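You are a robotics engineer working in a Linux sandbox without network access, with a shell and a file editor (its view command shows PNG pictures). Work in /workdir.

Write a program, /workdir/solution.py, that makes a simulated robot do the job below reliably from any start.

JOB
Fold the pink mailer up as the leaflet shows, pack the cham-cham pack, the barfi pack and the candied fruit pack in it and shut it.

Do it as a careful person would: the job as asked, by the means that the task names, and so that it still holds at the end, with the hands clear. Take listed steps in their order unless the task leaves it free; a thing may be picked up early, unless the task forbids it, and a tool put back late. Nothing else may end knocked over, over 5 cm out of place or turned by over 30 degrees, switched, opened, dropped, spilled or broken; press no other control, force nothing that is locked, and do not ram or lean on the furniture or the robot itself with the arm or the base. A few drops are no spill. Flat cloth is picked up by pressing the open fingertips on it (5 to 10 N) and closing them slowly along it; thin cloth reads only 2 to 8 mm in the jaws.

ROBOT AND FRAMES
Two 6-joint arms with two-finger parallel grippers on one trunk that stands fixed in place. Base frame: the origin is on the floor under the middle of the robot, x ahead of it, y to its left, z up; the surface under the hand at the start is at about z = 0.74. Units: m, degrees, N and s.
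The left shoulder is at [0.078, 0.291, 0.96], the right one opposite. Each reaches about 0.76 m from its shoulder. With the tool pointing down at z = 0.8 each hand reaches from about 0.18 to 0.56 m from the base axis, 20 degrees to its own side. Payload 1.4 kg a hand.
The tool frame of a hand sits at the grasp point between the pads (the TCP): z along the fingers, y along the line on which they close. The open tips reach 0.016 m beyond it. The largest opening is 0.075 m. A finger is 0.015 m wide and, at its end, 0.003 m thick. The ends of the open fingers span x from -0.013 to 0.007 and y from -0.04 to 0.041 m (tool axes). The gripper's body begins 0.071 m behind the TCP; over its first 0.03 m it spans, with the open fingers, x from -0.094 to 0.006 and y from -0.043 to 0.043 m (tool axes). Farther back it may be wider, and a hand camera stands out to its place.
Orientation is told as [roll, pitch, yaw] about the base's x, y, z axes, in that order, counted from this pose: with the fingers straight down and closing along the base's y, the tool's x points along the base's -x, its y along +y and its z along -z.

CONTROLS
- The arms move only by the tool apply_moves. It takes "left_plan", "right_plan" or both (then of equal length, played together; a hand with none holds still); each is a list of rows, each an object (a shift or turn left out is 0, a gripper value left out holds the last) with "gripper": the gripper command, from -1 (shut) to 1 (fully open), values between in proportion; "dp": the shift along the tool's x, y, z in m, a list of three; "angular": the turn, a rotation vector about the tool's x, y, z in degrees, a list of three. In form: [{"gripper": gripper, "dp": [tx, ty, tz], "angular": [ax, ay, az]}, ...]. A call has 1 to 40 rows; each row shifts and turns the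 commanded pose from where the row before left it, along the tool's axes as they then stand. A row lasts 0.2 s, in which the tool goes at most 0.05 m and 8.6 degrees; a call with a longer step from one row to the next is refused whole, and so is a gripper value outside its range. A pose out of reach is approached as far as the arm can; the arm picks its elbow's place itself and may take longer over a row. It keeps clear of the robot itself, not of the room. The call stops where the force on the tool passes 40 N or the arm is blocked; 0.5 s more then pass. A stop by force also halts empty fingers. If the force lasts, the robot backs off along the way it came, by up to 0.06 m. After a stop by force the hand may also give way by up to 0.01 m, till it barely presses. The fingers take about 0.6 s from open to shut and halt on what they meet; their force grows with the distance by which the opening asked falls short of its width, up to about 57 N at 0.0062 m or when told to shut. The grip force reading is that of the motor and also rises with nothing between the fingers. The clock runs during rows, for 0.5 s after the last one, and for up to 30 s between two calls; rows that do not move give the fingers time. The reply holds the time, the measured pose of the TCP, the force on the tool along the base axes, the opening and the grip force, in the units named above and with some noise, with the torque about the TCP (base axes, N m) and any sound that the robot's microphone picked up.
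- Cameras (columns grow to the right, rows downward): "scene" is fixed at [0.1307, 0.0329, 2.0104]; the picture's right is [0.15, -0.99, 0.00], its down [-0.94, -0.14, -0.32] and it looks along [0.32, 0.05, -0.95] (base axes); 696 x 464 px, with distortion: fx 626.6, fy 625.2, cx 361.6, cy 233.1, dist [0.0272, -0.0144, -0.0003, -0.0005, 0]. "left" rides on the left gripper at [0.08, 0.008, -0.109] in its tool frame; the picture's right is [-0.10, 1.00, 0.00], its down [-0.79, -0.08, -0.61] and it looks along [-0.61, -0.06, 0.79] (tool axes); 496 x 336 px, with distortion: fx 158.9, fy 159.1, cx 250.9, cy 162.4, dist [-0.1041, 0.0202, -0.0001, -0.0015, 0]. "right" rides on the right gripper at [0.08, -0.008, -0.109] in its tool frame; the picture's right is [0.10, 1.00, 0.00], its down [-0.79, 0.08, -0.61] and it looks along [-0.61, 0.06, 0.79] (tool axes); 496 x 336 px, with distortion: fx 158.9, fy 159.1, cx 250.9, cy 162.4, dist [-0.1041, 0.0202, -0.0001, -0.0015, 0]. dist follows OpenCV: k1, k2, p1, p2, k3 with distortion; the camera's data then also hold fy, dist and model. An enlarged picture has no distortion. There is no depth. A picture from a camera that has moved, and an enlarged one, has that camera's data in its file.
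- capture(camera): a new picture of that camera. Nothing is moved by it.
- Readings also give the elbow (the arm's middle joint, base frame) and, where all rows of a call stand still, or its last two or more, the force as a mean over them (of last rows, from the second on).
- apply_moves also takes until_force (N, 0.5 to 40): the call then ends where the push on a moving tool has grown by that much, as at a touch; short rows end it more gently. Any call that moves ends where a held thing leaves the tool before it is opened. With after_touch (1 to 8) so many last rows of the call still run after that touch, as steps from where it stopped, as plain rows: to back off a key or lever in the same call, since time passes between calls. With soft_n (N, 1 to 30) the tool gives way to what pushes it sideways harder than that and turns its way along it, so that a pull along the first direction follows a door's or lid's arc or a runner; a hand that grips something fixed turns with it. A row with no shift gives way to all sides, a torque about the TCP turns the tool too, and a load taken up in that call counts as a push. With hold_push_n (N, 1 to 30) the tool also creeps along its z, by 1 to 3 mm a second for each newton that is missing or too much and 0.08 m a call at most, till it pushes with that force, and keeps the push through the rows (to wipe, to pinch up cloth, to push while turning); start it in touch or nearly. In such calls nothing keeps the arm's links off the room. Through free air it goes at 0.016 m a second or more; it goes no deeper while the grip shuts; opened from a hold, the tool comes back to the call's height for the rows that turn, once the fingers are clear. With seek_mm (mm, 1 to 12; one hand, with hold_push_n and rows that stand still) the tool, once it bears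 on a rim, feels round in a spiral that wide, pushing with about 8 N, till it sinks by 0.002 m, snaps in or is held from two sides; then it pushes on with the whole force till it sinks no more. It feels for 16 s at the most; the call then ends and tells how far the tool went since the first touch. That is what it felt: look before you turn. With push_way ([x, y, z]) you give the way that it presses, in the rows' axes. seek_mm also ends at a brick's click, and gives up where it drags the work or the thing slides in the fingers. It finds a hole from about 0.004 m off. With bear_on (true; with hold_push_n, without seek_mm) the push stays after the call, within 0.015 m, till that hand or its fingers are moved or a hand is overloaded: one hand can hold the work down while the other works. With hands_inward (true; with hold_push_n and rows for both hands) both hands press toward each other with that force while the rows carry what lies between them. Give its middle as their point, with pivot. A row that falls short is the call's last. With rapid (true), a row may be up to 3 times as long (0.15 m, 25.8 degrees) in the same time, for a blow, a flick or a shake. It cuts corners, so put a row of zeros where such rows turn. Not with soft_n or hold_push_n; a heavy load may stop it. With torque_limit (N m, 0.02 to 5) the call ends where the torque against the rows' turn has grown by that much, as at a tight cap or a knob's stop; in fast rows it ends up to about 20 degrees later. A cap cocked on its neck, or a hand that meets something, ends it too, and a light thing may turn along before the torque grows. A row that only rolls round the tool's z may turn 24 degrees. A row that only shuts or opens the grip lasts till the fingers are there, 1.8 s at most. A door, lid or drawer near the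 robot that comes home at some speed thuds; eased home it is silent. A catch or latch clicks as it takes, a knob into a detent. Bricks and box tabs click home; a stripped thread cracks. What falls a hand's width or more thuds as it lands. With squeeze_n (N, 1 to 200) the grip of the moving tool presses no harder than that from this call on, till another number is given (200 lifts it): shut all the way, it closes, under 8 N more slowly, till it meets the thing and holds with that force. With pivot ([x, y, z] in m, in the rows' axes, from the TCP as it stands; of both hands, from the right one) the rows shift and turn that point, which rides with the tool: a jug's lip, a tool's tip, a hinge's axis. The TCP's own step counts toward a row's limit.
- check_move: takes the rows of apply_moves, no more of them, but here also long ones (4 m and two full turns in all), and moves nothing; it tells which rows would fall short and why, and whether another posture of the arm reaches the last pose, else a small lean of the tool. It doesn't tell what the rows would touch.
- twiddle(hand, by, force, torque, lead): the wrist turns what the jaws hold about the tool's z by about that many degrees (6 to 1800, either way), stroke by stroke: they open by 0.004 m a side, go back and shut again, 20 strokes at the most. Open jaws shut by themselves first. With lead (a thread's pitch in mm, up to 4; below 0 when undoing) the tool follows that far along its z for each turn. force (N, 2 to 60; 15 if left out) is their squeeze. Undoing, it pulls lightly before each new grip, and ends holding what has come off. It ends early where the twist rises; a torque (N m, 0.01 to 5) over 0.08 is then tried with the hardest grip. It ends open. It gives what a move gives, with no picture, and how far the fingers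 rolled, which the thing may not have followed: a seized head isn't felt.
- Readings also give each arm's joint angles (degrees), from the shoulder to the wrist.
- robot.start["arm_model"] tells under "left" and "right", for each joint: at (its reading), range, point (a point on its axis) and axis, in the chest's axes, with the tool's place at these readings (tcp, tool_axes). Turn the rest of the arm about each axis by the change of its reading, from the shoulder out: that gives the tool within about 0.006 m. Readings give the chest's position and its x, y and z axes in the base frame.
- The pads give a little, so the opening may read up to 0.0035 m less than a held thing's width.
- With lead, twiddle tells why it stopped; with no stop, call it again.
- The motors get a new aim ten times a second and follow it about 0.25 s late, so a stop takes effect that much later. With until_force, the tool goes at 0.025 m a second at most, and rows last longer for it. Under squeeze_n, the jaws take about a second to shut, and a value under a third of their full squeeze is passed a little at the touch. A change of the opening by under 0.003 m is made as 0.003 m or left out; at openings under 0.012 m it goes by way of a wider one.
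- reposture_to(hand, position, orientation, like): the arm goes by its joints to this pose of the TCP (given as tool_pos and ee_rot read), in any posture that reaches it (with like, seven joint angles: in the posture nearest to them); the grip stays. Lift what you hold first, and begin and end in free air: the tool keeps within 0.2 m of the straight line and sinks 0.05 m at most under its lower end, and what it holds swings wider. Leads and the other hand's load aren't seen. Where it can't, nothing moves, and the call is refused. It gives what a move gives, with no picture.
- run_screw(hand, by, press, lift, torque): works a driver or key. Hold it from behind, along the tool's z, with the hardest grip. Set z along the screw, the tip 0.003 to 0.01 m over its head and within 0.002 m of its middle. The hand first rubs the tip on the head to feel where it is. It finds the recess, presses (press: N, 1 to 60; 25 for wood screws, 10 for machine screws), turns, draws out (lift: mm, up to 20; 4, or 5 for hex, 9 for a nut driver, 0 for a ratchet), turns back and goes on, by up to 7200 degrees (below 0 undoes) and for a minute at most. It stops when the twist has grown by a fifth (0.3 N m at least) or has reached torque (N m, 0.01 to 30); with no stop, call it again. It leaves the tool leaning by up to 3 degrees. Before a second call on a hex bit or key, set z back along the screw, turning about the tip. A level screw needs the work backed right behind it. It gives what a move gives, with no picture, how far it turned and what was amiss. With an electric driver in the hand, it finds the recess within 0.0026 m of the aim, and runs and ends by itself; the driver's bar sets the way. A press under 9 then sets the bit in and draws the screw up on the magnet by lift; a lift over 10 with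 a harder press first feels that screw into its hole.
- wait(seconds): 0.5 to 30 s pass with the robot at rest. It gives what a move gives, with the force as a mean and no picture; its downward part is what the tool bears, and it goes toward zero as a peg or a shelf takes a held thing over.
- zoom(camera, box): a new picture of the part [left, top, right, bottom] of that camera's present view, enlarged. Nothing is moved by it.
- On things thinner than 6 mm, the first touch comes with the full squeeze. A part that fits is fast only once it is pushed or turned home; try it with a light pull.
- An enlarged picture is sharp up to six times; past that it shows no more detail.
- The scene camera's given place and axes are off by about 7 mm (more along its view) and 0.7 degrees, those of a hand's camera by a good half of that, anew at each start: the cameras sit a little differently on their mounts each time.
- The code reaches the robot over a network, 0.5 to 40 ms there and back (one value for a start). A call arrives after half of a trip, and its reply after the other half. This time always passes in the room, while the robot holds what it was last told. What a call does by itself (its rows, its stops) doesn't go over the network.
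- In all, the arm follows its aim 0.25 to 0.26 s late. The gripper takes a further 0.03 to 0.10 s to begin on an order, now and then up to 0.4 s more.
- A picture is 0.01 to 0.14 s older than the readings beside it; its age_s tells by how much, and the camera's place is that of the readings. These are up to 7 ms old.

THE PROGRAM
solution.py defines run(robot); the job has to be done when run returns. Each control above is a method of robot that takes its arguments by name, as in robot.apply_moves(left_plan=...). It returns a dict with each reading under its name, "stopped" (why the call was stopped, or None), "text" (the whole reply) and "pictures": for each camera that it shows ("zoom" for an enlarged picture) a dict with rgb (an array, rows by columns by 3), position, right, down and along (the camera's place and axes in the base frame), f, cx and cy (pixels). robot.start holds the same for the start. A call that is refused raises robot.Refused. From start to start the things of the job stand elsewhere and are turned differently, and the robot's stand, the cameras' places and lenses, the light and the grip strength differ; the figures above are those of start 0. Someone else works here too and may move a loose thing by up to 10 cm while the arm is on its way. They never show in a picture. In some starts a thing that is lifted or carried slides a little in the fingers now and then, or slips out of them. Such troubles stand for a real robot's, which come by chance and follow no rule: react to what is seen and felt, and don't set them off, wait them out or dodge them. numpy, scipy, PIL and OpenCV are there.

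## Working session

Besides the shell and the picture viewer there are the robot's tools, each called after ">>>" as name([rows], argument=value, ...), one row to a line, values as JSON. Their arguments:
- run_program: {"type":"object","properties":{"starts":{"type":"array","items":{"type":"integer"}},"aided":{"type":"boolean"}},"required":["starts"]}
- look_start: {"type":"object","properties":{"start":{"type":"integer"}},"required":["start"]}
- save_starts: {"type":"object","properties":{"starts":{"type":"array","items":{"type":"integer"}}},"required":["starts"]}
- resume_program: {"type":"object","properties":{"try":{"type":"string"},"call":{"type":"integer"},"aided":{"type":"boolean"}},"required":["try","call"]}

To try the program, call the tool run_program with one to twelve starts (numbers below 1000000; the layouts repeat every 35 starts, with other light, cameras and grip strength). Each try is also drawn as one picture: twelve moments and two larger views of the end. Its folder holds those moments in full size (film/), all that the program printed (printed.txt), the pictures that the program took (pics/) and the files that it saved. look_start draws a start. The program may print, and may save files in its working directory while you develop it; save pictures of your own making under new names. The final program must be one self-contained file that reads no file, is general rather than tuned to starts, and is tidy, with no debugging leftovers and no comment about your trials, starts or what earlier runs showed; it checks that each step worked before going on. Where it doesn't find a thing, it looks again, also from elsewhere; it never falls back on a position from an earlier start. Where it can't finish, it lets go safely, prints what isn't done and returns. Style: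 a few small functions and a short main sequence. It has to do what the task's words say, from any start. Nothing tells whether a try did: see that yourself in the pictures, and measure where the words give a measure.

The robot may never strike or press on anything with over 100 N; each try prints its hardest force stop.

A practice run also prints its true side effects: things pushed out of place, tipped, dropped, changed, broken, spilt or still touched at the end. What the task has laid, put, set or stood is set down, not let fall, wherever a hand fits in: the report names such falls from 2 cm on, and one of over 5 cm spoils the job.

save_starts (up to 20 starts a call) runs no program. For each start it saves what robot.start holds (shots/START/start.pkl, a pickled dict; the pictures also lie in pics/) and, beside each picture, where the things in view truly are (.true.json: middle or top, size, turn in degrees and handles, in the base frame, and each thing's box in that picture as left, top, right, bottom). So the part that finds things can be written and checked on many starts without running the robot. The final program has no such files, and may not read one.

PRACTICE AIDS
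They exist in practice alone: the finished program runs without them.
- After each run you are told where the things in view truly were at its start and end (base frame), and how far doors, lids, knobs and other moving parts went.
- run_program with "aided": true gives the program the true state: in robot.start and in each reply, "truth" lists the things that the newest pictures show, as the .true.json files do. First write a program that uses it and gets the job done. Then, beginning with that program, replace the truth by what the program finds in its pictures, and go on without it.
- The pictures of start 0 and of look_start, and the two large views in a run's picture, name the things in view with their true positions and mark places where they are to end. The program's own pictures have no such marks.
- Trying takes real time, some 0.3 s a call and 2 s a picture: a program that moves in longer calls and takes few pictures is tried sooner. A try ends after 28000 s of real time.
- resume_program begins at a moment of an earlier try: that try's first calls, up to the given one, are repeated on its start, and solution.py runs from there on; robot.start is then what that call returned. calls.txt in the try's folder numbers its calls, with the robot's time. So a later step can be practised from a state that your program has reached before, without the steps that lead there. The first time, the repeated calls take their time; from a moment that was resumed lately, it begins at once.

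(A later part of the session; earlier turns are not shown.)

```bash
cd /workdir; cat src/d_calib.py src/e_work.py
```

```text
# ---------------------------------------------------------------- calibration on the flat blank

def across(lens, frame, points, normals):
    """Pixels of edge points and the outward unit normals of the edges in the picture."""
    pixels = project(lens, frame, points)
    along = unit(project(lens, frame, points + np.cross(Z, normals)) - pixels)
    return pixels, np.stack([-along[:, 1], along[:, 0]], 1)


def pink_edges(view, pixels, normals, reach):
    """Where pink ends along each normal, and whether it does."""
    steps = np.arange(-reach - 3, reach + 3.1, 0.5)
    colours = view.sample(pixels[:, None] + steps[:, None] * normals[:, None])
    level, share = magenta(colours), pinkness(colours)
    valid = (share[:, :-12] > 0.06) & (share[:, 12:] < 0.04) & (colours[:, 12:].mean(-1) > 50)
    drop = (level[:, 4:-8] - level[:, 8:-4]) * np.exp(-0.3 * (steps[6:-6] / reach) ** 2)
    rows, peak = np.arange(len(pixels)), np.clip((drop * valid).argmax(1), 1, drop.shape[1] - 2)
    a, b, c = (drop[rows, peak + k] for k in (-1, 0, 1))
    shift = steps[6:-6][peak] + np.clip(0.25 * (a - c) / np.minimum(a + c - 2 * b, -1e-6), -0.5, 0.5)
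    return pixels + shift[:, None] * normals, valid[rows, peak] & (b > 5)


def locate_camera(view, blank, reaches=(22, 16, 12, 8, 5, 3, 3)):
    """Pose of a camera that makes the flat blank's outline fit its picture, or None."""
    points, normals = place(blank, BLANK_RIM[0]), BLANK_RIM[1] @ blank[:3, :3].T
    six = np.zeros(6)
    for reach in reaches:
        pixels, ways = across(view.lens, view.frame @ nudge(six), points, normals)
        found, good = pink_edges(view, pixels, ways, reach)
        if good.sum() < 70:
            return None

        def misfit(six):
            offsets = project(view.lens, view.frame @ nudge(six), points[good]) - found[good]
            return np.r_[(offsets * ways[good]).sum(1), six[:3] / 50, six[3:] / 10]

        fit = least_squares(misfit, six, loss="cauchy", f_scale=reach / 6, x_scale=[5, 5, 5, 1, 1, 1])
        six = fit.x
    return view.frame @ nudge(six) if np.median(np.abs(fit.fun)) < 0.5 else None


def fit_arms(rig, sightings, blank):
    """Joint offsets, bases and camera mounts that explain where the hand cameras saw the blank."""
    given = [(hand.offsets, hand.base, hand.mount) for hand in rig.hands]
    spread = np.r_[[30, 30, 5], np.tile([1, 1, 1, 2, 3, 4, 3, 3, 2, .3, .3, .01, 4, 4, 4, .4, .4, .4], 2)]

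    def adopt(values):
        for hand, (offsets, base, mount), own in zip(rig.hands, given, values[3:].reshape(2, 18)):
            hand.offsets, hand.mount = offsets + own[:6], mount @ nudge(own[12:])
            hand.base = pose(own[6:9]) @ turn_about(hand.points[0], own[9:12]) @ base
        return blank @ pose([*values[:2], 0], rot(values[2] * Z))

    def misfit(values):
        moved, errors = adopt(values), [values / spread]
        for hand, q, seen in sightings:
            error = inverse(hand.tips(q)) @ moved @ seen @ inverse(hand.mount)
            errors += [error[:3, 3] / 0.7, rot_vector(error) / 0.2]
        return np.concatenate(errors)

    fit = least_squares(misfit, np.zeros(len(spread)), loss="soft_l1", f_scale=1.5, x_scale=spread, ftol=1e-4)
    return adopt(fit.x)


def viewpoints(hand, blank):
    """Varied poses from which a hand's camera sees the blank, all on the hand's own side."""
    centre, result = place(blank, [0, 50, 0]), []
    for forward, sideways, height, roll, pitch, yaw in [
            (20, 130, 150, 10, 0, 0), (-40, 120, 110, 40, -10, 50), (40, 130, 100, 35, -25, -40),
            (-50, 160, 170, 5, 10, -70), (-60, 100, 120, 15, -30, -15), (10, 135, 90, 0, -15, 75),
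            (60, 170, 140, 45, 5, 10), (0, 130, 100, 20, 12, 35)]:
        s = hand.side
        position = [np.clip(centre[0] + forward, 300, 500), np.clip(centre[1], -80, 80) + s * sideways, TABLE + height]
        target = pose(position, rot(-s * roll * X) @ rot(pitch * Y) @ rot(-s * yaw * Z) @ aim(Z, -Z, -X)[:3, :3])
        while hand.joints_for(target, hand.goal)[1] > 1 or hand.joints_for(target, hand.goal)[0][2] < 25:
            target = blend(target, ready(hand), 0.15)
        result.append(target)
    return result


def ready(hand):
    return aim([330, hand.side * 230, TABLE + 170], -Z, -X)


def aside(hand):
    return aim([250, hand.side * 420, TABLE + 230], -Z, -X)


def balance(views, blank):
    """Gains that give the blank its usual colour in the pictures of one camera."""
    spots = place(blank, np.dstack(np.meshgrid(np.linspace(-70, 70, 12), np.linspace(-90, 240, 24), [CARD])))
    colours = np.concatenate([view.colours(spots).reshape(-1, 3) for view in views])
    colours = colours[(pinkness(colours) > 0.06) & (colours.mean(1) > 70)]
    if len(colours) < 50:
        return 1
    colour = np.median(colours[pinkness(colours) >= np.median(pinkness(colours))], 0)
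    return np.array([1.11, 0.87, 1.02]) * colour.mean() / colour


def calibrate(rig):
    """Find the flat blank and use it to calibrate both arms and all cameras; returns its pose and the pictures."""
    def overview(shift):
        rig.travel({hand: pose([shift, hand.side * shift, 0]) @ aside(hand) for hand in rig.hands})
        return [rig.view(), *map(rig.view, rig.hands)]

    for shift in (0, 40, -40, 80):
        first = overview(shift)
        blank, score = search(mosaic(first if shift else first[:1], pink, CARD), flat, range(0, 360, 3))
        if score < 0.4:
            continue
        views, sightings = [], []
        for poses in zip(*(viewpoints(hand, blank) for hand in rig.hands)):
            rig.travel(dict(zip(rig.hands, poses)))
            for hand in rig.hands:
                views.append(rig.view(hand))
                seen = locate_camera(views[-1], blank)
                if seen is not None:
                    sightings.append((hand, hand.q, inverse(blank) @ seen))
        views += overview(shift)
        scene = [locate_camera(view, blank) for view in (first[0], views[-3])]
        if any(seen is None for seen in scene) or any(sum(hand is h for h, *_ in sightings) < 4 for hand in rig.hands):
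            continue
        before, after = (project(first[0].lens, seen, np.vstack(flat(blank))) for seen in scene)
        if np.abs(after - before).max() > 2.5:
            continue
        moved = fit_arms(rig, sightings, blank)
        rig.scene = moved @ inverse(blank) @ scene[1]
        rig.gains = {name: balance([view for view in views if view.name == name], blank) for name in rig.gains}
        for view in views:
            rig.interpret(view)
        return moved, views
    raise Failed("the flat mailer is nowhere to be seen")


# ---------------------------------------------------------------- the work place

BLANK_CENTRE = np.array([0, 45, 0])
PRY_SPOT = np.array([45, -119, 0])  # a fingertip comes down here and must not catch on the table's edge


def lookouts(hand, box):
    """Poses for a look at the mailer from its side and from the front, the better one first."""
    upright = box.angles["back"] > 30
    x, y = np.clip(box.at([0, 35, 0])[:2], [330, -60], [480, 110])
    beside = aim([x, y + hand.side * 170, TABLE + 230 + 60 * upright],
                 [(x - 300) / 800 + 0.22 * upright, -0.58 * hand.side, -1], hand.side * Y)
    before = aim([max(x - 70, 330), y + hand.side * 215, TABLE + 190], [0.21, 0, -1], -X)
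    return [before, beside] if upright else [beside, before]


class Work:
    """The robot at its table, with what it has seen of the mailer, the packs and the room round them."""

    def __init__(self, rig):
        blank, self.views = calibrate(rig)
        self.rig, self.box, self.loose, self.others = rig, Box(blank), packs(), np.zeros(GRID.shape[:2], bool)
        table = mosaic(self.views, bare, 0) > 0.45
        edge = GRID[0, (table[abs(GRID[:, 0, 1]) < 350].mean(0) > 0.25).argmax(), 0]
        self.brink = GRID[..., 0] <= edge + 10
        for pack in self.loose:
            self.locate(pack, self.views)
        known = footprint(flat(blank), 12) | footprint([pack.solids()[0] for pack in self.loose], 20)
        self.others = things(self.views, ~table & ~known & ~self.brink)
        right = GRID[self.others & (abs(GRID[..., 0] - 380) < 130) & (GRID[..., 1] < -150)][:, 1].max(initial=-650)
        y = np.clip(right + 275, 0, 50)
        sites = [on_table(400 - d, max(y, d / 2), np.clip(d - 86, -86, -40)) for d in (0, -30, -60, *range(5, 60, 5))]
        self.front_site = self.farthest([site for site in sites if abs(place(site, PRY_SPOT)[0] - edge) > 25])
        self.ear_site = self.farthest([on_table(x, y, -90) for x in range(385, 320, -5)])
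        self.turning_centre = self.farthest_centre()
        self.tray_site = on_table(405, np.clip(right + 335, 0, 95), -90)

    def farthest(self, sites):
        """The first of these places for the flat blank that the things behind it leave free, or else the last."""
        return next((site for site in sites if not (footprint(flat(site), 5) & self.others).any()), sites[-1])

    def farthest_centre(self):
        """A place for the blank's centre where it has room to turn."""
        centre, room = place(self.front_site, BLANK_CENTRE), clearance(self.others)
        while centre[0] > 340 and room[cell_of(centre)] < 235:
            centre -= 5 * X
        return centre

    def round_lid(self, hand, target):
        """Poses that lead from a pose behind the upright lid out to its side; none for a pose elsewhere."""
        u, v, z = place(inverse(self.box.frame), target[:3, 3])
        if self.box.angles["back"] < 70 or v < 70:
            return []
        points = [[-hand.side * max(-hand.side * u, 220), at, max(z, 110)] for at in (v, 70)]
        poses = [pose(self.box.at(point), target[:3, :3]) for point in points]
        return [via for via in poses if hand.posture_for(via) is not None]

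    def travel(self, targets, grip=None):
        """Take hands through free air to a pose, or through a list of them, and round the lid where they pass it."""
        routes = {}
        for hand, poses in targets.items():
            routes[hand], last = [], hand.tips(hand.goal)
            for target in poses if isinstance(poses, list) else [poses]:
                out, back = self.round_lid(hand, last), self.round_lid(hand, target)
                routes[hand] += ([] if out and back else out + back[::-1]) + [target]
                last = target
        self.rig.travel(routes, grip)

    def look(self, expected=None, hands=None):
        """Draw hands back and fit the mailer to their pictures; expected holds the angles of creases just worked on."""
        expected, hands = expected or {}, hands or self.rig.hands
        guess = self.box.bent(expected)
        for choice in (0, 1):
            self.travel({hand: lookouts(hand, guess)[choice] for hand in hands}, grip=dict.fromkeys(hands, 0))
            self.views = self.views[:choice * len(hands)] + [self.rig.view(hand) for hand in hands]
            self.box, agreed = fit_box(self.views, guess, list(expected), self.others | self.brink)
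            if agreed > 0.88:
                return
        if agreed < 0.5:
            raise Failed("the mailer does not look as it should")

    def find(self, pack, views, reach=None):
        """Search pictures for a pack, on the whole table or within reach of its last place; tells whether it is there."""
        cells = footprint(pack.solids(), reach) if reach else ~(self.others & (abs(GRID[..., 1]) > 450))
        evidence = np.where(cells & ~self.brink, mosaic(views, pack.colour, pack.size[2] * 0.7), -1)
        cover = list(self.box.solids()) if self.box.angles["back"] > 30 else []
        frame, agreed = fit_pack(views, pack, search(evidence, pack.solids, range(0, 180, 12))[0], pack.colour, cover)
        if agreed > 0.4:
            turned = pack.frame is not None and abs(wrap(angle_of(frame) - angle_of(pack.frame))) > 90
            pack.frame = shifted(frame, [0, 0, 180 * turned])
        return agreed > 0.4

    def locate(self, pack, views, reach=None):
        """Find a pack in these pictures, or else look for it all over the table from one place after another."""
        places, more = [(330, 250, 0), (400, 330, 25), (330, 200, -25), (290, 380, 0)], []
        while not (self.find(pack, more) if more else views and self.find(pack, views, reach)):
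            if not places:
                raise Failed(f"the {pack.name} is nowhere to be seen")
            x, y, turn = places.pop(0)
            self.travel({h: aim([x, h.side * y, TABLE + 200], -Z, rot(h.side * turn * Z) @ -X) for h in self.rig.hands})
            more += [self.rig.view(), *map(self.rig.view, self.rig.hands)]

    def attempt(self, action, *arguments):
        """Carry out an action; if the robot cannot finish it, let go and draw back. Tells whether it finished."""
        try:
            action(self, *arguments)
            return True
        except (Failed, self.rig.robot.Refused):
            release(self.rig)
            return False

    def perform(self, expected, action, *arguments):
        """Attempt an action and look at the outcome; expected holds the angles that it should leave."""
        done = self.attempt(action, *arguments)
        self.look(expected if done else {name: self.box.angles[name] for name in expected})
        return done


def release(rig):
    """Open both hands and take them up and away from the work."""
    for hand in rig.hands:
        try:
            rig.move({hand: hand.tips()}, grip={hand: min(75, hand.width + 20)}, rest=2, squeeze_n=200)
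            rig.back_off([hand], 40, np.clip(TABLE + 110 - hand.tips()[2, 3], 0, 60))
        except (Failed, rig.robot.Refused):
            continue


# ---------------------------------------------------------------- fingertips

def lean(frame, point, s, out, back, camera=-Y):
    """Fingertip pose at a point of the mailer, the wrist leaning out to side s and back toward the robot."""
    return frame @ aim(point, [-s * slope(out), slope(back), -1], camera)


def lowest(target):
    """The same pose, shifted so that the lowest corner of the shut fingertips takes the place of their middle."""
    return target @ pose(np.sign(target[2, :3]) * [6, 2.5, 0])


def by_pad(target, behind, opening):
    """The same pose, shifted so that the pad on the side `behind` takes the place of the fingertips' middle."""
    return target @ pose([6 * np.clip(6 * target[2, 0], -1, 1), -np.sign(target[:3, 1] @ behind) * opening / 2, 0])


def over(target, height=100):
    """The same pose, at least so high above the table."""
    return raised(target, max(0, TABLE + height - target[2, 3]))


def hand_on(rig, s):
    """The hand on side s of the mailer and the other one."""
    return (rig.right, rig.left)[::s]


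def take_card(rig, grips):
    """Move open hands onto panels and shut them."""
    rig.move(grips, step=12)
    rig.grip(dict.fromkeys(grips, 0))
    if any(not 0.7 < hand.width < 7 for hand in grips):
        raise Failed("the card is not in the jaws")


def slide(work, paths, force, friction=0.55):
    """Press shut fingertips on something and slide it along the table; paths maps hands to lists of poses."""
    rig = work.rig
    work.travel({hand: [over(path[0], 70), raised(path[0], 20)] for hand, path in paths.items()}, grip=dict.fromkeys(paths, 0))
    rig.move({hand: [path[0], (path[0], -force * Z)] for hand, path in paths.items()}, step=10)
    rig.move({hand: [(b, force * (friction * unit(b[:3, 3] - a[:3, 3]) - Z)) for a, b in zip(path, path[1:])]
              for hand, path in paths.items()}, step=5, rest=1)
    rig.back_off(paths, up=50)


def leaning_in(hand, points, camera=None):
    """Poses of a fingertip on points, leaning toward its shoulder as far as it must to reach them, or None."""
    inward = unit((points[0] - hand.points[0]) * [1, 1, 0])
    for tilt in range(14, 40 if camera is None else 60, 5):
        path = [lowest(aim(point, slope(tilt) * inward - Z, -X if camera is None else camera)) for point in points]
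        if hand.reaches(path[0], path[len(path) // 2], path[-1], over(path[0], 70)):
            return path
```

```bash
cd /workdir; cat src/f_packs.py
```

```text
# ---------------------------------------------------------------- handling the packs

def hand_balls(opening):
    """Balls (x, y, z, radius) that cover a hand up to its wrist, in the frame of its fingertips."""
    half = opening / 2
    jaw = [(0, half + 2, -6, 7), (-8, half + 3, -22, 13), (-20, half + 6, -45, 20), (-15, half + 12, -80, 27),
           (-65, half + 12, -80, 30)]
    return np.array(jaw + [(x, -y, z, r) for x, y, z, r in jaw]
                    + [(35, 0, -138, 20), (87, 0, -136, 26), (-44, 0, -135, 35), (-44, 0, -190, 50)])


class Surroundings:
    """What a hand must keep clear of while it handles one pack, as clearances at several heights.

    Other things look larger than they are, so their rims right beside the pack are discounted.
    """

    def __init__(self, work, pack, box):
        packs_ = [other.solids()[0] for other in work.loose if other is not pack]
        panels_ = [(corners[:, 2].max() - TABLE, corners) for corners in box.solids()]
        self.taken = work.others | footprint(packs_) | work.brink
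        self.layers = [(height, clearance(cells)) for height, cells in (
            (25, footprint(packs_)), (30, work.others & ~footprint(pack.solids(), 25)),
            (95, work.others & ~footprint(pack.solids(), 55)),
            (62, footprint([corners for top, corners in panels_ if top > 10])),
            (280, footprint([corners for top, corners in panels_ if top > 70])))]

    def admit(self, hand, tips, opening):
        """Whether there is room for a hand in this pose and for its forearm."""
        balls = hand_balls(opening)
        centres = place(tips, balls[:, :3])
        forearm = centres[-1] + np.outer([70, 140, 210], unit((hand.points[0] - centres[-1]) * [1, 1, 0]) + 0.3 * Z)
        centres, radii = np.vstack([centres, forearm]), np.r_[balls[:, 3], 45, 45, 45]
        return not any(((centres[:, 2] - radii < TABLE + height) & (room[cell_of(centres)] < radii)).any()
                       for height, room in self.layers)


def holding(pack, turn, pitch):
    """Fingertip pose in a pack's frame for a grip with the camera toward its x, turned by an angle."""
    return pose(rotation=rot(turn * Z)) @ aim([0, 0, pack.size[2] - 11], -Z - slope(pitch) * X, X)


def opening_for(pack, turn):
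    return min(75, pack.size[0 if turn % 180 else 1] + 22)


def hands_for(rig, frame):
    """The hand on the side of a place and, near the middle, the other one too."""
    return [hand for hand in rig.hands[::1 if frame[1, 3] > 0 else -1] if hand.side * frame[1, 3] > -90]


def choose_grip(rig, pack, frames, around, any_side=False):
    """A hand, turn and pitch with which a pack can be held in all these frames, or None."""
    turns = (0, 180, 90, 270) if any_side and pack.size[0] < 60 else (0, 180)
    for hand in hands_for(rig, frames[0]):
        for pitch in (12, 22, 32, 40):
            for turn in turns:
                grips = [frame @ holding(pack, turn, pitch) for frame in frames]
                if all(around.admit(hand, grip, opening_for(pack, turn)) for grip in grips) \
                        and hand.reaches(*grips, *(raised(grip, 70) for grip in grips)):
                    return hand, turn, pitch


def pick_up(work, pack, also=None):
    """Look at a pack from close by, grip it and lift it; returns the hand, turn and pitch of the grip.

    With also, the grip is one that serves to put it down in that frame as well.
    """
    rig, around = work.rig, Surroundings(work, pack, work.box)
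    for _ in range(4):
        choice = choose_grip(rig, pack, [pack.frame] + ([] if also is None else [also]), around, also is not None)
        if choice is None:
            raise Failed(f"there is no room to grip the {pack.name}")
        hand, turn, pitch = choice
        grip, opening = pack.frame @ holding(pack, turn, pitch), opening_for(pack, turn)
        work.travel({hand: raised(grip, 70)}, grip={hand: 75})
        before = pack.frame
        work.locate(pack, [rig.view(hand)], 120)
        if np.all(np.less(gap(before, pack.frame), (15, 12))):
            break
    grip = pack.frame @ holding(pack, turn, pitch)
    rig.move({hand: [raised(grip, 40), grip]}, grip={hand: opening}, step=15, rest=1)
    rig.grip({hand: 0}, rest=8, squeeze_n=7)
    rig.move({hand: raised(grip, 20)}, step=10)
    check_held(hand, pack, turn)
    return choice


def check_held(hand, pack, turn):
    if abs(hand.width + 1.5 - pack.size[0 if turn % 180 else 1]) > 5:
        raise Failed(f"the {pack.name} is not in the jaws")


def deliver(work, hand, pack, turn, poses):
    """Take a pack that has just been lifted through poses; if the arm cannot, lower it again where it was."""
    lifted = hand.tips(hand.goal)
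    try:
        work.travel({hand: poses})
    except (Failed, work.rig.robot.Refused):
        work.travel({hand: [over(lifted, hand.tips()[2, 3] - TABLE), raised(lifted, -20)]})
        raise
    check_held(hand, pack, turn)


def set_aside(work, pack, goal):
    """Lift a pack and set it down elsewhere on the table."""
    rig = work.rig
    hand, turn, pitch = pick_up(work, pack, goal)
    start, end = (frame @ holding(pack, turn, pitch) for frame in (pack.frame, goal))
    deliver(work, hand, pack, turn, [raised(start, 40), raised(end, 40)])
    rig.move({hand: end}, step=10, rest=2)
    rig.grip({hand: opening_for(pack, turn)}, squeeze_n=200)
    rig.back_off([hand], up=70)
    pack.frame = goal
    work.find(pack, [rig.view(hand)], 60)


def pull(work, pack, hand, path):
    """Draw a pack that cannot be gripped where it lies nearer, with the fingertips hooked over its far edge."""
    slide(work, {hand: path}, force=2)
    pack.frame = pose(path[-1][:3, 3] - path[0][:3, 3]) @ pack.frame
    work.look()
    work.locate(pack, work.views + [work.rig.view()], 120)


def hooking(hand, pack, way, around):
    """Poses that draw a pack along a way from behind its far edge, or from as near to that as the hand reaches."""
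    far = 1 / np.max(np.abs(unit(way) @ pack.frame[:3, :3]) / np.divide(pack.size, 2))
    for beyond in (14, 8, 2, -10):
        start = place(pack.frame, (pack.size[2] - 11) * Z) - (far + beyond) * unit(way)
        for camera in (-X, hand.side * Y, -hand.side * Y):
            path = leaning_in(hand, [start + share * (way + beyond * unit(way)) for share in (0, 0.5, 1)], camera)
            if path and all(around.admit(hand, tips, 0) and place(tips, [87, 0, -136])[2] > TABLE + 45 for tips in path):
                return path


def plan_pull(work, pack, around):
    """A hand and the poses that draw a pack about toward its shoulder to a spot where it can be gripped, or None."""
    blocked = (around.taken | footprint(work.box.solids())) & ~footprint(pack.solids(), 5)
    for turn in (0, 15, -15, 30, -30, 45, -45, 60, -60):
        for hand in hands_for(work.rig, pack.frame):
            for length in range(60, 180, 20):
                way = length * rot(turn * Z) @ unit((hand.points[0] - pack.frame[:3, 3]) * [1, 1, 0])
                goals = [pose(share * way) @ pack.frame for share in (0.7, 1)]
                if (footprint([np.vstack(pack.solids() + pack.solids(goals[1]))]) & blocked).any():
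                    break
                if all(choose_grip(work.rig, pack, [goal], around, True) for goal in goals):
                    if path := hooking(hand, pack, way, around):
                        return hand, path
                    break


def plan_aside(work, pack, around, suits):
    """A spot near by and in easy reach that suits and to which the pack can be lifted, or None."""
    def effort(spot):
        stretch = min(np.linalg.norm((spot - hand.points[0])[:2]) for hand in work.rig.hands)
        return np.linalg.norm(spot - pack.frame[:3, 3]) + 2 * max(0, stretch - 500)

    taken = (clearance(around.taken) < 15) | footprint(work.box.solids())
    spots = GRID[::3, ::3][clearance(taken)[::3, ::3] > 20]
    for spot in sorted(spots, key=effort)[:900]:
        for turn in (0, 30, -30, 60, -60, 90, -90):
            goal = on_table(*spot[:2], angle_of(pack.frame) + turn)
            if not (footprint(pack.solids(goal)) & taken).any() and suits(goal) \
                    and choose_grip(work.rig, pack, [pack.frame, goal], around, True):
                return goal


def rearrange(work, pack, suits):
    """Bring a pack to a spot that suits."""
    for _ in range(7):
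        if suits(pack.frame, 0):
            return
        around = Surroundings(work, pack, work.box)
        if choose_grip(work.rig, pack, [pack.frame], around, True):
            goal = plan_aside(work, pack, around, lambda goal: suits(goal, 10))
            done = goal is None or work.attempt(set_aside, pack, goal)
        else:
            goal = plan_pull(work, pack, around)
            done = goal is None or work.attempt(pull, pack, *goal)
        if goal is None:
            return
        if not done:
            work.locate(pack, [])


def make_room(work):
    """Move those packs that lie where the mailer is to be folded, or where they could not be gripped later."""
    frames = itinerary(work, work.box.frame) + [work.ear_site, work.tray_site]
    frames = [blend(a, b, share) for a, b in zip(frames, frames[1:]) for share in np.linspace(0, 1, 12)]
    needed = [corners for frame in frames for corners in flat(frame)] + [cuboid(work.tray_site, (480, 70, 0))]
    room = clearance(footprint(needed))
    tray = Box(work.tray_site, TRAY)
    for pack in sorted(work.loose, key=lambda pack: -room[cell_of(pack.frame[:3, 3])]):
        later = Surroundings(work, pack, tray)
        rearrange(work, pack, lambda frame, spare: room[footprint(pack.solids(frame))].min() > 8 + spare
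                  and choose_grip(work.rig, pack, [frame], later))


def put_in(work, pack):
    """Carry a pack to its spot in the mailer and set it down there, leaning away from the upright lid."""
    rig, frame = work.rig, work.box.frame
    hand, turn, pitch = pick_up(work, pack)
    s, tilt = -hand.side, 19
    seat = pose(np.add(pack.spot, [0, 0, pack.size[1] / 2 * np.sin(np.radians(tilt))]), rot(tilt * X))
    down = frame @ seat @ holding(pack, 0 if s > 0 else 180, pitch)
    above = pose(work.box.way([0, -slope(tilt), 1]) * (80 - pack.spot[2])) @ down
    beside = pose(work.box.way([s * 130, -25, 20])) @ above
    deliver(work, hand, pack, turn, [raised(hand.tips(hand.goal), 70), beside, above])
    rig.move({hand: down}, step=10, rest=2)
    rig.grip({hand: pack.size[1] + 7}, squeeze_n=200)
    rig.move({hand: [above, beside]})


def is_packed(work, pack):
    """Whether the last pictures show the pack on its spot or, if it has slipped there, elsewhere in the mailer."""
    floor = footprint([cuboid(work.box.frame, (150, 95, 0))])
    evidence = np.where(floor, mosaic(work.views, pack.shaded, pack.spot[2] + pack.size[2]), -1)
    elsewhere = raised(search(evidence, pack.solids, range(0, 180, 30))[0], pack.spot[2])
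    fits = (fit_pack(work.views, pack, frame, pack.shaded) for frame in (work.box.frame @ pose(pack.spot), elsewhere))
    return any(agreed > 0.2 and floor[cell_of(found[:3, 3])] for found, agreed in fits)


def pack_all(work):
    """Put the packs in, in the order named."""
    def in_reach(frame, spare=0):
        return choose_grip(work.rig, pack, [frame], Surroundings(work, pack, work.box))

    for pack in list(work.loose):
        for again in range(4):
            if again or not in_reach(pack.frame):
                work.locate(pack, [])
                rearrange(work, pack, in_reach)
            work.perform({}, put_in, pack)
            if is_packed(work, pack):
                break
        else:
            raise Failed(f"the {pack.name} could not be put in")
        work.loose.remove(pack)
```

```bash
cd /workdir; cat src/g_fold.py
```

```text
# ---------------------------------------------------------------- moving the mailer

def itinerary(work, frame):
    """Poses by which the flat blank gets from a pose to its first place: to where it has room to turn, round, and on."""
    turn = wrap(angle_of(work.front_site) - angle_of(frame))
    if abs(turn) <= 25:
        return [frame, work.front_site]
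    turned = [rot((angle_of(frame) + share * turn) * Z) for share in np.linspace(0, 1, int(abs(turn) / 56) + 2)]
    return [frame] + [pose(work.turning_centre - r @ BLANK_CENTRE, r) for r in turned] + [work.front_site]


def finger_spots(hand, frames):
    """Points of the blank on a hand's side, well inside its outline, the farthest from its centre first."""
    inner = clearance(~footprint(flat(frames[0]), 5)) > 22
    outward = hand.side * blend(frames[0], frames[-1], 0.5)[1, :3]
    spots = [BLANK_CENTRE + CARD * Z + radius * outward for radius in range(140, 55, -10)]
    return [spot for spot in spots if inner[cell_of(place(frames[0], spot))]]


def drag(work):
    """Slide the flat blank a stage toward its first place under two fingertips."""
    stages = itinerary(work, work.box.frame)[:3]
    frames = [blend(a, b, share) for a, b in zip(stages, stages[1:]) if max(gap(a, b)) > 4 for share in np.linspace(0, 1, 7)[1:]]
    frames = [stages[0]] + frames
    paths = {}
    for hand in work.rig.hands:
        for spot in finger_spots(hand, frames):
            paths[hand] = paths.get(hand) or leaning_in(hand, [place(frame, spot) for frame in frames])
        if not paths.get(hand):
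            raise Failed("the mailer lies out of reach")
    slide(work, paths, force=6)
    work.box = Box(frames[-1], work.box.angles)


def carry(work, goal):
    """Slide the mailer to a place by its upright front wall, turning it where it is nearer to the robot."""
    rig, hand = work.rig, work.rig.right
    point, halfway = work.box.local([35, -93, CARD / 2], "front"), blend(work.box.frame, goal, 0.5)
    halfway[0, 3] = min(work.box.frame[0, 3], goal[0, 3])
    start, *path = (lean(frame, point, 1, 10, 4, X) for frame in (work.box.frame, halfway, goal))
    rig.travel({hand: [over(start, 110), raised(start, 40)]}, grip={hand: 36})
    take_card(rig, {hand: start})
    rig.move({hand: path}, step=10, rest=1)
    work.box = Box(goal, work.box.angles)
    rig.grip({hand: 30}, rest=2)
    rig.back_off([hand], up=60)


def bring(work, site):
    """Have the mailer stand at a place, give or take a little."""
    for _ in range(20):
        distance, angle = gap(work.box.frame, site)
        if distance < 16 and angle < 7:
            return
        work.perform({}, *((drag,) if work.box.angles["front"] < 60 else (carry, site)))
    raise Failed("the mailer could not be moved into place")


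# ---------------------------------------------------------------- walls and ears

def pry(work, hand, edge, outward, camera, back, weight, roll, squeeze, shove):
    """Lift a flat panel by its cut edge: one fingertip stands on the card, the other pad grips the edge, the hand rolls."""
    rig, box = work.rig, work.box
    outward, camera = box.way(outward), box.way(camera)
    axis = np.cross(outward, Z)
    foot = box.at([*edge, CARD]) - 67 * outward
    fingers = -Z - slope(back) * axis * np.sign(axis @ camera)
    stance = raised(turn_about(foot, -3.5 * axis) @ aim(foot + 37.5 * outward, fingers, camera), 6 * np.sin(np.radians(back)))

    def standing(target, toe, push=0):
        torque = np.cross(foot - target[:3, 3], (toe - weight) * Z)
        return target, np.r_[-(weight + toe) * Z - push * outward, torque / 1000]

    rig.travel({hand: [over(stance), raised(stance, 25)]}, grip={hand: 75})
    rig.move({hand: [stance, standing(stance, 4)]}, step=8)
    stance = pose(-4 * outward) @ stance
    rig.move({hand: standing(stance, 4)}, grip={hand: 0}, rest=4, squeeze_n=squeeze)
    rolled = [pose(-a * a / 300 * outward) @ turn_about(foot, a * axis) @ stance for a in np.linspace(3, roll, 7)]
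    rolled = [target for target in rolled if hand.joints_for(target, hand.goal)[1] < 1] or rolled[:1]
    rig.move({hand: [standing(stance, 4, shove)] + [standing(target, -3, shove) for target in rolled]}, step=5)
    rig.move({hand: [rolled[-1], raised(rolled[-1], 4)]}, grip={hand: 75}, squeeze_n=200)
    rig.move({hand: raised(turn_about(foot, -roll * axis) @ rolled[-1], 70)})


def push_over(work, s, name, edge, stance, holder, weight, push, step):
    """While one hand holds the card down, a fingertip goes under a lifted panel and lays it far over till it is creased."""
    rig, box = work.rig, work.box
    hand, other = hand_on(rig, s)
    outward = np.cross(Z, PANELS[name][2])

    def on_panel(point, angle):
        return by_pad(stance(np.r_[point[:2], max(point[2], 1.75)], angle), box.way(outward), 26)

    def swing(angles, push=0.0, seat=0.0):
        path = []
        for angle in angles:
            bent = box.bent({name: angle})
            force = bent.way(push * Z - seat * np.clip((60 - angle) / 30, 0, 1) * outward, name)
            path.append((on_panel(bent.local([*edge, 0] - 10 * outward, name), angle), force))
        return {hand: path, other: [(holder, -weight * Z - force * [1, 1, 0]) for _, force in path]}

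    rim, angle = box.local([*edge, 0], name), box.angles[name]
    outside, under = (on_panel(rim + reach * outward - 12 * Z, angle) for reach in (10, -6))
    rig.travel({hand: [over(outside), raised(outside, 35)], other: [over(holder), raised(holder, 25)]}, grip={hand: 26, other: 0})
    rig.move({other: [holder, (holder, -weight * Z)]}, step=8)
    rig.move({hand: [outside, (under, box.way(-2.2 * outward))]}, step=8)
    rig.move(swing(np.linspace(angle + 4, 157, 12), push, 2), step=step)
    rig.robot.wait(seconds=8)
    rig.move(swing([140, 120, 100, 81]), step=12)
    rig.back_off(rig.hands, up=85)


def pry_front(work):
    roll, back, shove = (27, 12, 6) if work.box.angles["front"] < 5 else (35, 15, 5)
    pry(work, work.rig.right, (45, -109.3), -Y, X, back, 22, roll, 14, shove)


def push_front(work):
    frame = work.box.frame
    push_over(work, 1, "front", (18, -109.3), lambda point, a: lean(frame, point, 1, 33, np.interp(a, [30, 100], [27, 10]), X),
              lowest(lean(frame, [-30, 16, CARD], -1, 32, -8)), weight=16, push=3.5, step=6)


def fold_front(work):
    """Raise the front wall."""
    work.look()
    pried = 0
    for _ in range(8):
        if work.box.angles["front"] > 68:
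            return
        if pried == 0 or gap(work.box.frame, work.front_site)[0] > 40:
            bring(work, work.front_site)
        if work.box.angles["front"] < 13 or pried < 2:
            pried += work.perform({"front": min(work.box.angles["front"] + 9, 20)}, pry_front)
        else:
            work.perform({"front": 84}, push_front)
    raise Failed("the front wall does not stay up")


def push_back_ear(work, s):
    frame = work.box.frame
    push_over(work, s, ("back ear", s), (s * 133.5, 74), lambda point, a: lean(frame, point, s, np.clip(60 - a / 2, 12, 36), 5),
              lowest(lean(frame, [-s * 35, 80, CARD], -s, 22, 5)), weight=10, push=1.5, step=8)


def turn_front_ear(work, s):
    """Grip an ear of the upright front wall and swing it far in."""
    rig, box, name = work.rig, work.box, ("front ear", s)
    hand, other = hand_on(rig, s)

    def on_ear(angle):
        return box.bent({name: angle, "front": (box.angles["front"] + 92) / 2}).panel(name) @ aim([s * 119, -76, 1.5], Y, -s * X)

    start, holder = box.angles[name], lowest(lean(box.frame, [-s * 130, 10, CARD], -s, 15, 0))
    while start < box.angles[name] + 24 and hand.posture_for(over(on_ear(start), 110)) is None:
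        start += 4
    rig.travel({hand: [over(on_ear(start), 110), raised(on_ear(start), 45)], other: [over(holder), raised(holder, 25)]},
               grip={hand: 40 + start - box.angles[name], other: 0})
    rig.move({other: [holder, (holder, -10 * Z)]}, step=8)
    take_card(rig, {hand: on_ear(start)})
    rig.move({hand: [on_ear(angle) for angle in np.linspace(start, 160, 9)]}, step=8, rest=1)
    rig.robot.wait(seconds=8)
    rig.move({hand: [on_ear(angle) for angle in (140, 120, 97)]}, step=12)
    rig.grip({hand: 25}, rest=2)
    rig.back_off(rig.hands, up=80)


def fold_ear(work, name):
    """Crease an ear so that it stays turned in."""
    kind, s = name
    for _ in range(4):
        if np.greater(gap(work.box.frame, work.ear_site), (22, 8)).any():
            bring(work, work.ear_site)
        if kind == "back ear" and work.box.angles[name] < 20:
            work.perform({name: 10}, pry, hand_on(work.rig, s)[0], (s * 133.5, 74), s * X, -Y, 10, 19, 26, 12, 2)
        work.perform({name: 94}, push_back_ear if kind == "back ear" else turn_front_ear, s)
        if work.box.angles[name] > 70:
            return
    raise Failed(f"a {kind} does not stay turned in")


def fold_ears(work):
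    """Crease all four ears."""
    work.box = work.box.bent({("front ear", 1): 8, ("front ear", -1): 8})
    for name in (("back ear", 1), ("back ear", -1), ("front ear", 1), ("front ear", -1)):
        fold_ear(work, name)


def on_back_ear(box, s, angle, pitch, along, out):
    """Fingertip pose on a back ear with the back wall at an angle."""
    return lean(box.frame, box.bent({"back": angle}).local([s * 85, 51.5 + along, out + 1.5], "back"), s, 0, pitch)


def raising(box, target, moment, weight=5):
    """Station that turns the back wall with a moment (N mm) while it presses its crease onto the table."""
    force = -weight * Z
    torque = (np.cross(box.at([0, 51.5, 1.5]) - target[:3, 3], force) @ box.way(X) + moment) * box.way(X)
    return target, np.r_[force, torque / 1000]


def on_side(frame, s):
    """Fingertip pose that holds both ears of a side, or its finished wall."""
    return lean(frame, [s * 85, 10, 18], s, 0, 42)


def raise_back(work):
    """Raise the back wall by its ears, hand over hand, and shift the mailer to its next place on the way.

    The left hand ends holding both left ears, with the wall a little short of square so that the sides' tops clear it.
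    """
    rig, box, there = work.rig, work.box, Box(work.tray_site, work.box.angles)
    left, right = rig.hands
    start, half = box.angles["back"], max(box.angles["back"], 45)

    def first(box, angle):
        return on_back_ear(box, -1, angle, angle, 24, 28)

    def second(box, angle):
        return on_back_ear(box, 1, angle, angle - 37, 30, 33)

    rig.travel({left: [over(first(box, start), 110), first(box, start) @ pose(-40 * Z)]}, grip={left: 36})
    take_card(rig, {left: first(box, start)})
    turns = ((10, 250), (20, 350), (30, 250), (half, 180))
    rig.move({left: [raising(box, first(box, angle), moment) for angle, moment in turns if angle >= start]}, step=7, rest=1)
    ear = second(box.following(left), half)
    rig.travel({right: [over(ear @ pose(-45 * Z), 120), ear @ pose(-45 * Z)]}, grip={right: 36})
    take_card(rig, {right: ear})
    rig.move({left: raising(there, first(there, half), 90, 2), right: raising(there, second(there, half), 90, 2)}, step=6, rest=2)
    work.box = there
    rig.move({left: first(there, half), right: raising(there, second(there, half), 170)}, grip={left: 36}, rest=1)
    rig.back_off([left], 40)
    rig.travel({left: lean(there.frame, [-140, -15, 115], -1, 10, 35)})
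    rig.move({right: [raising(there, second(there, angle), 170) for angle in np.linspace(half, 88, 6)]}, step=7, rest=1)
    work.box = there.bent({"back": 88}).following(right)
    ears = on_side(work.box.frame, -1)
    rig.travel({left: ears @ pose(-55 * Z)}, grip={left: 36})
    take_card(rig, {left: ears})
    rig.move({right: right.tips(right.goal)}, grip={right: 25}, rest=2)
    rig.back_off([right], 50)


def roll_side(work, s):
    """Lift a side from the table, roll it over the ears and press its tab home, while the other hand holds the far side."""
    rig, box = work.rig, work.box
    hand, other = hand_on(rig, s)
    hold, clicks = other.tips(other.goal), rig.clicks

    def at(point, out=0, force=(0, 0), opening=0):
        target = lean(box.frame, [s * point[0], -6, point[1]], s, out, 33) @ pose(5 * X)
        target = target @ pose(np.sign(target[:3, 1] @ box.way(s * X)) * opening / 2 * Y)
        return target, box.way([s * force[0], 0, force[1]]), opening

    def lifting(angle, push):
        bend = max(angle, 67)
        point = polar(polar(polar((88.3, 1.5), 122, angle), -17, bend), 5, bend - 90)
        force = polar(polar((0, 0), push, angle + 90), -np.interp(angle, [20, 60], [2.5, 0]), angle)
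        return at(point, np.interp(angle, [60, 95], [32, 22]), force)

    def topping(angle, push, opening, out):
        return at(polar(polar((86.5, 60), 45, angle), 3.5, angle - 90), out, polar((0, 0), push, angle + 90), opening)

    def tucking(angle, push, out):
        point = polar(polar((82, 59.5), 42, angle), 1.5, angle - 90)
        return at(point, out, polar((0, 0), push, angle + 90), 96 - point[0])

    rig.travel({hand: at((215, 90), 32)[0]}, grip={hand: 0})
    rig.move({other: turn_about(box.at([-s * 88, 0, 0]), box.way(-s * 8 * Y)) @ hold, hand: at((228, 40), 32)}, step=15, rest=1)
    rig.move({hand: [at((222, 16), 32), at((200, 14), 32)]}, step=12)
    rig.move({other: (hold, -5 * Z), hand: lifting(17, 1.5)}, step=8)
    rig.move({hand: [lifting(*a) for a in ((25, 2), (35, 1.5), (50, 1.2), (65, 1.2), (80, 1.2), (92, 1.2))]}, step=12)
    rig.move({hand: [topping(*a) for a in ((100, 3, 0, 20), (115, 4.5, 0, 18), (135, 3, 0, 15), (135, 3, 45, 15),
                                           (150, 2.5, 52, 12), (165, 2.5, 56, 10), (180, 2.5, 58, 10))]}, step=6)
    rig.move({hand: [tucking(*a) for a in ((190, 3, 10), (205, 3, 10), (220, 2.5, 8), (235, 2.5, 6), (250, 2.5, 3),
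                                           (258, 2.5, 0))]}, step=5, rest=1)
    rig.move({hand: at((86, 25))[0]}, rest=1)
    rig.grip({hand: 0}, rest=4)
    for squeeze in (6, 6, 4, 8):
        if rig.clicks == clicks:
            stroke_down(rig, hand, at((86, 27))[0], at((86, 10))[0], squeeze)
    rig.grip({hand: 22}, rest=2, squeeze_n=200)
    rig.back_off([hand], 72)


def stroke_down(rig, hand, high, low, squeeze):
    """Squeeze a rolled side lightly, which holds its tab over the slot, and stroke it down."""
    rig.grip({hand: 18}, rest=2)
    rig.move({hand: high}, rest=1)
    rig.grip({hand: 0}, rest=5, squeeze_n=squeeze)
    rig.move({hand: [(high, -6 * Z), (low, -10 * Z), (low, -10 * Z), low]}, step=3)


def press_top(work, s):
    """Press a rolled side fully home with the fingertips' edge across its top."""
    rig, hand = work.rig, hand_on(work.rig, s)[0]
    top = lean(work.box.frame, [s * 83, -8, 62], s, -3, 10, s * X)
    rig.travel({hand: [over(top, 120), raised(top, 18)]}, grip={hand: 0})
    rig.move({hand: [top, (top, -13 * Z)]}, step=6, rest=3)
    rig.back_off([hand], up=45)


def rolled(s):
    return {(name, s): 90 for name in ("outer", "top", "inner", "front ear", "back ear")}


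TRAY = {"front": 90, "back": 90} | rolled(1) | rolled(-1)


def fold_right_side(work):
    """Raise the back wall and roll the right side, which locks it."""
    rig = work.rig
    for _ in range(3):
        if work.attempt(raise_back):
            work.look({"back": 88}, [rig.right])
            if work.box.angles["back"] > 75:
                break
            release(rig)
        work.look({"back": 45})
    else:
        raise Failed("the back wall could not be held up")
    roll_side(work, 1)
    rig.move({rig.left: rig.left.tips(rig.left.goal)}, grip={rig.left: 30}, rest=2)
    rig.back_off([rig.left], 55, 30)
    work.box = work.box.bent(rolled(1))
    work.look({"back": 90, ("outer", 1): 90})
    if min(work.box.angles["back"], work.box.angles["outer", 1]) < 75:
        raise Failed("the right side has come undone")
    press_top(work, 1)


def fold_left_side(work):
    """Hold the finished right side and roll the left one."""
    rig = work.rig
    wall = on_side(work.box.frame, 1)
    rig.travel({rig.right: [over(wall @ pose(-72 * Z), 110), wall @ pose(-72 * Z)]}, grip={rig.right: 36})
    rig.move({rig.right: wall}, step=12)
    rig.grip({rig.right: 0})
    roll_side(work, -1)
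    rig.move({rig.right: wall}, grip={rig.right: 30}, rest=2)
    rig.back_off([rig.right], 72, 20)
    work.box = work.box.bent(TRAY)
    work.look({("outer", 1): 90, ("outer", -1): 90})
    if min(work.box.angles["outer", s] for s in (1, -1)) < 75:
        raise Failed("a side has come undone")
    press_top(work, -1)
    work.box = work.box.bent(TRAY)
    work.look()
```

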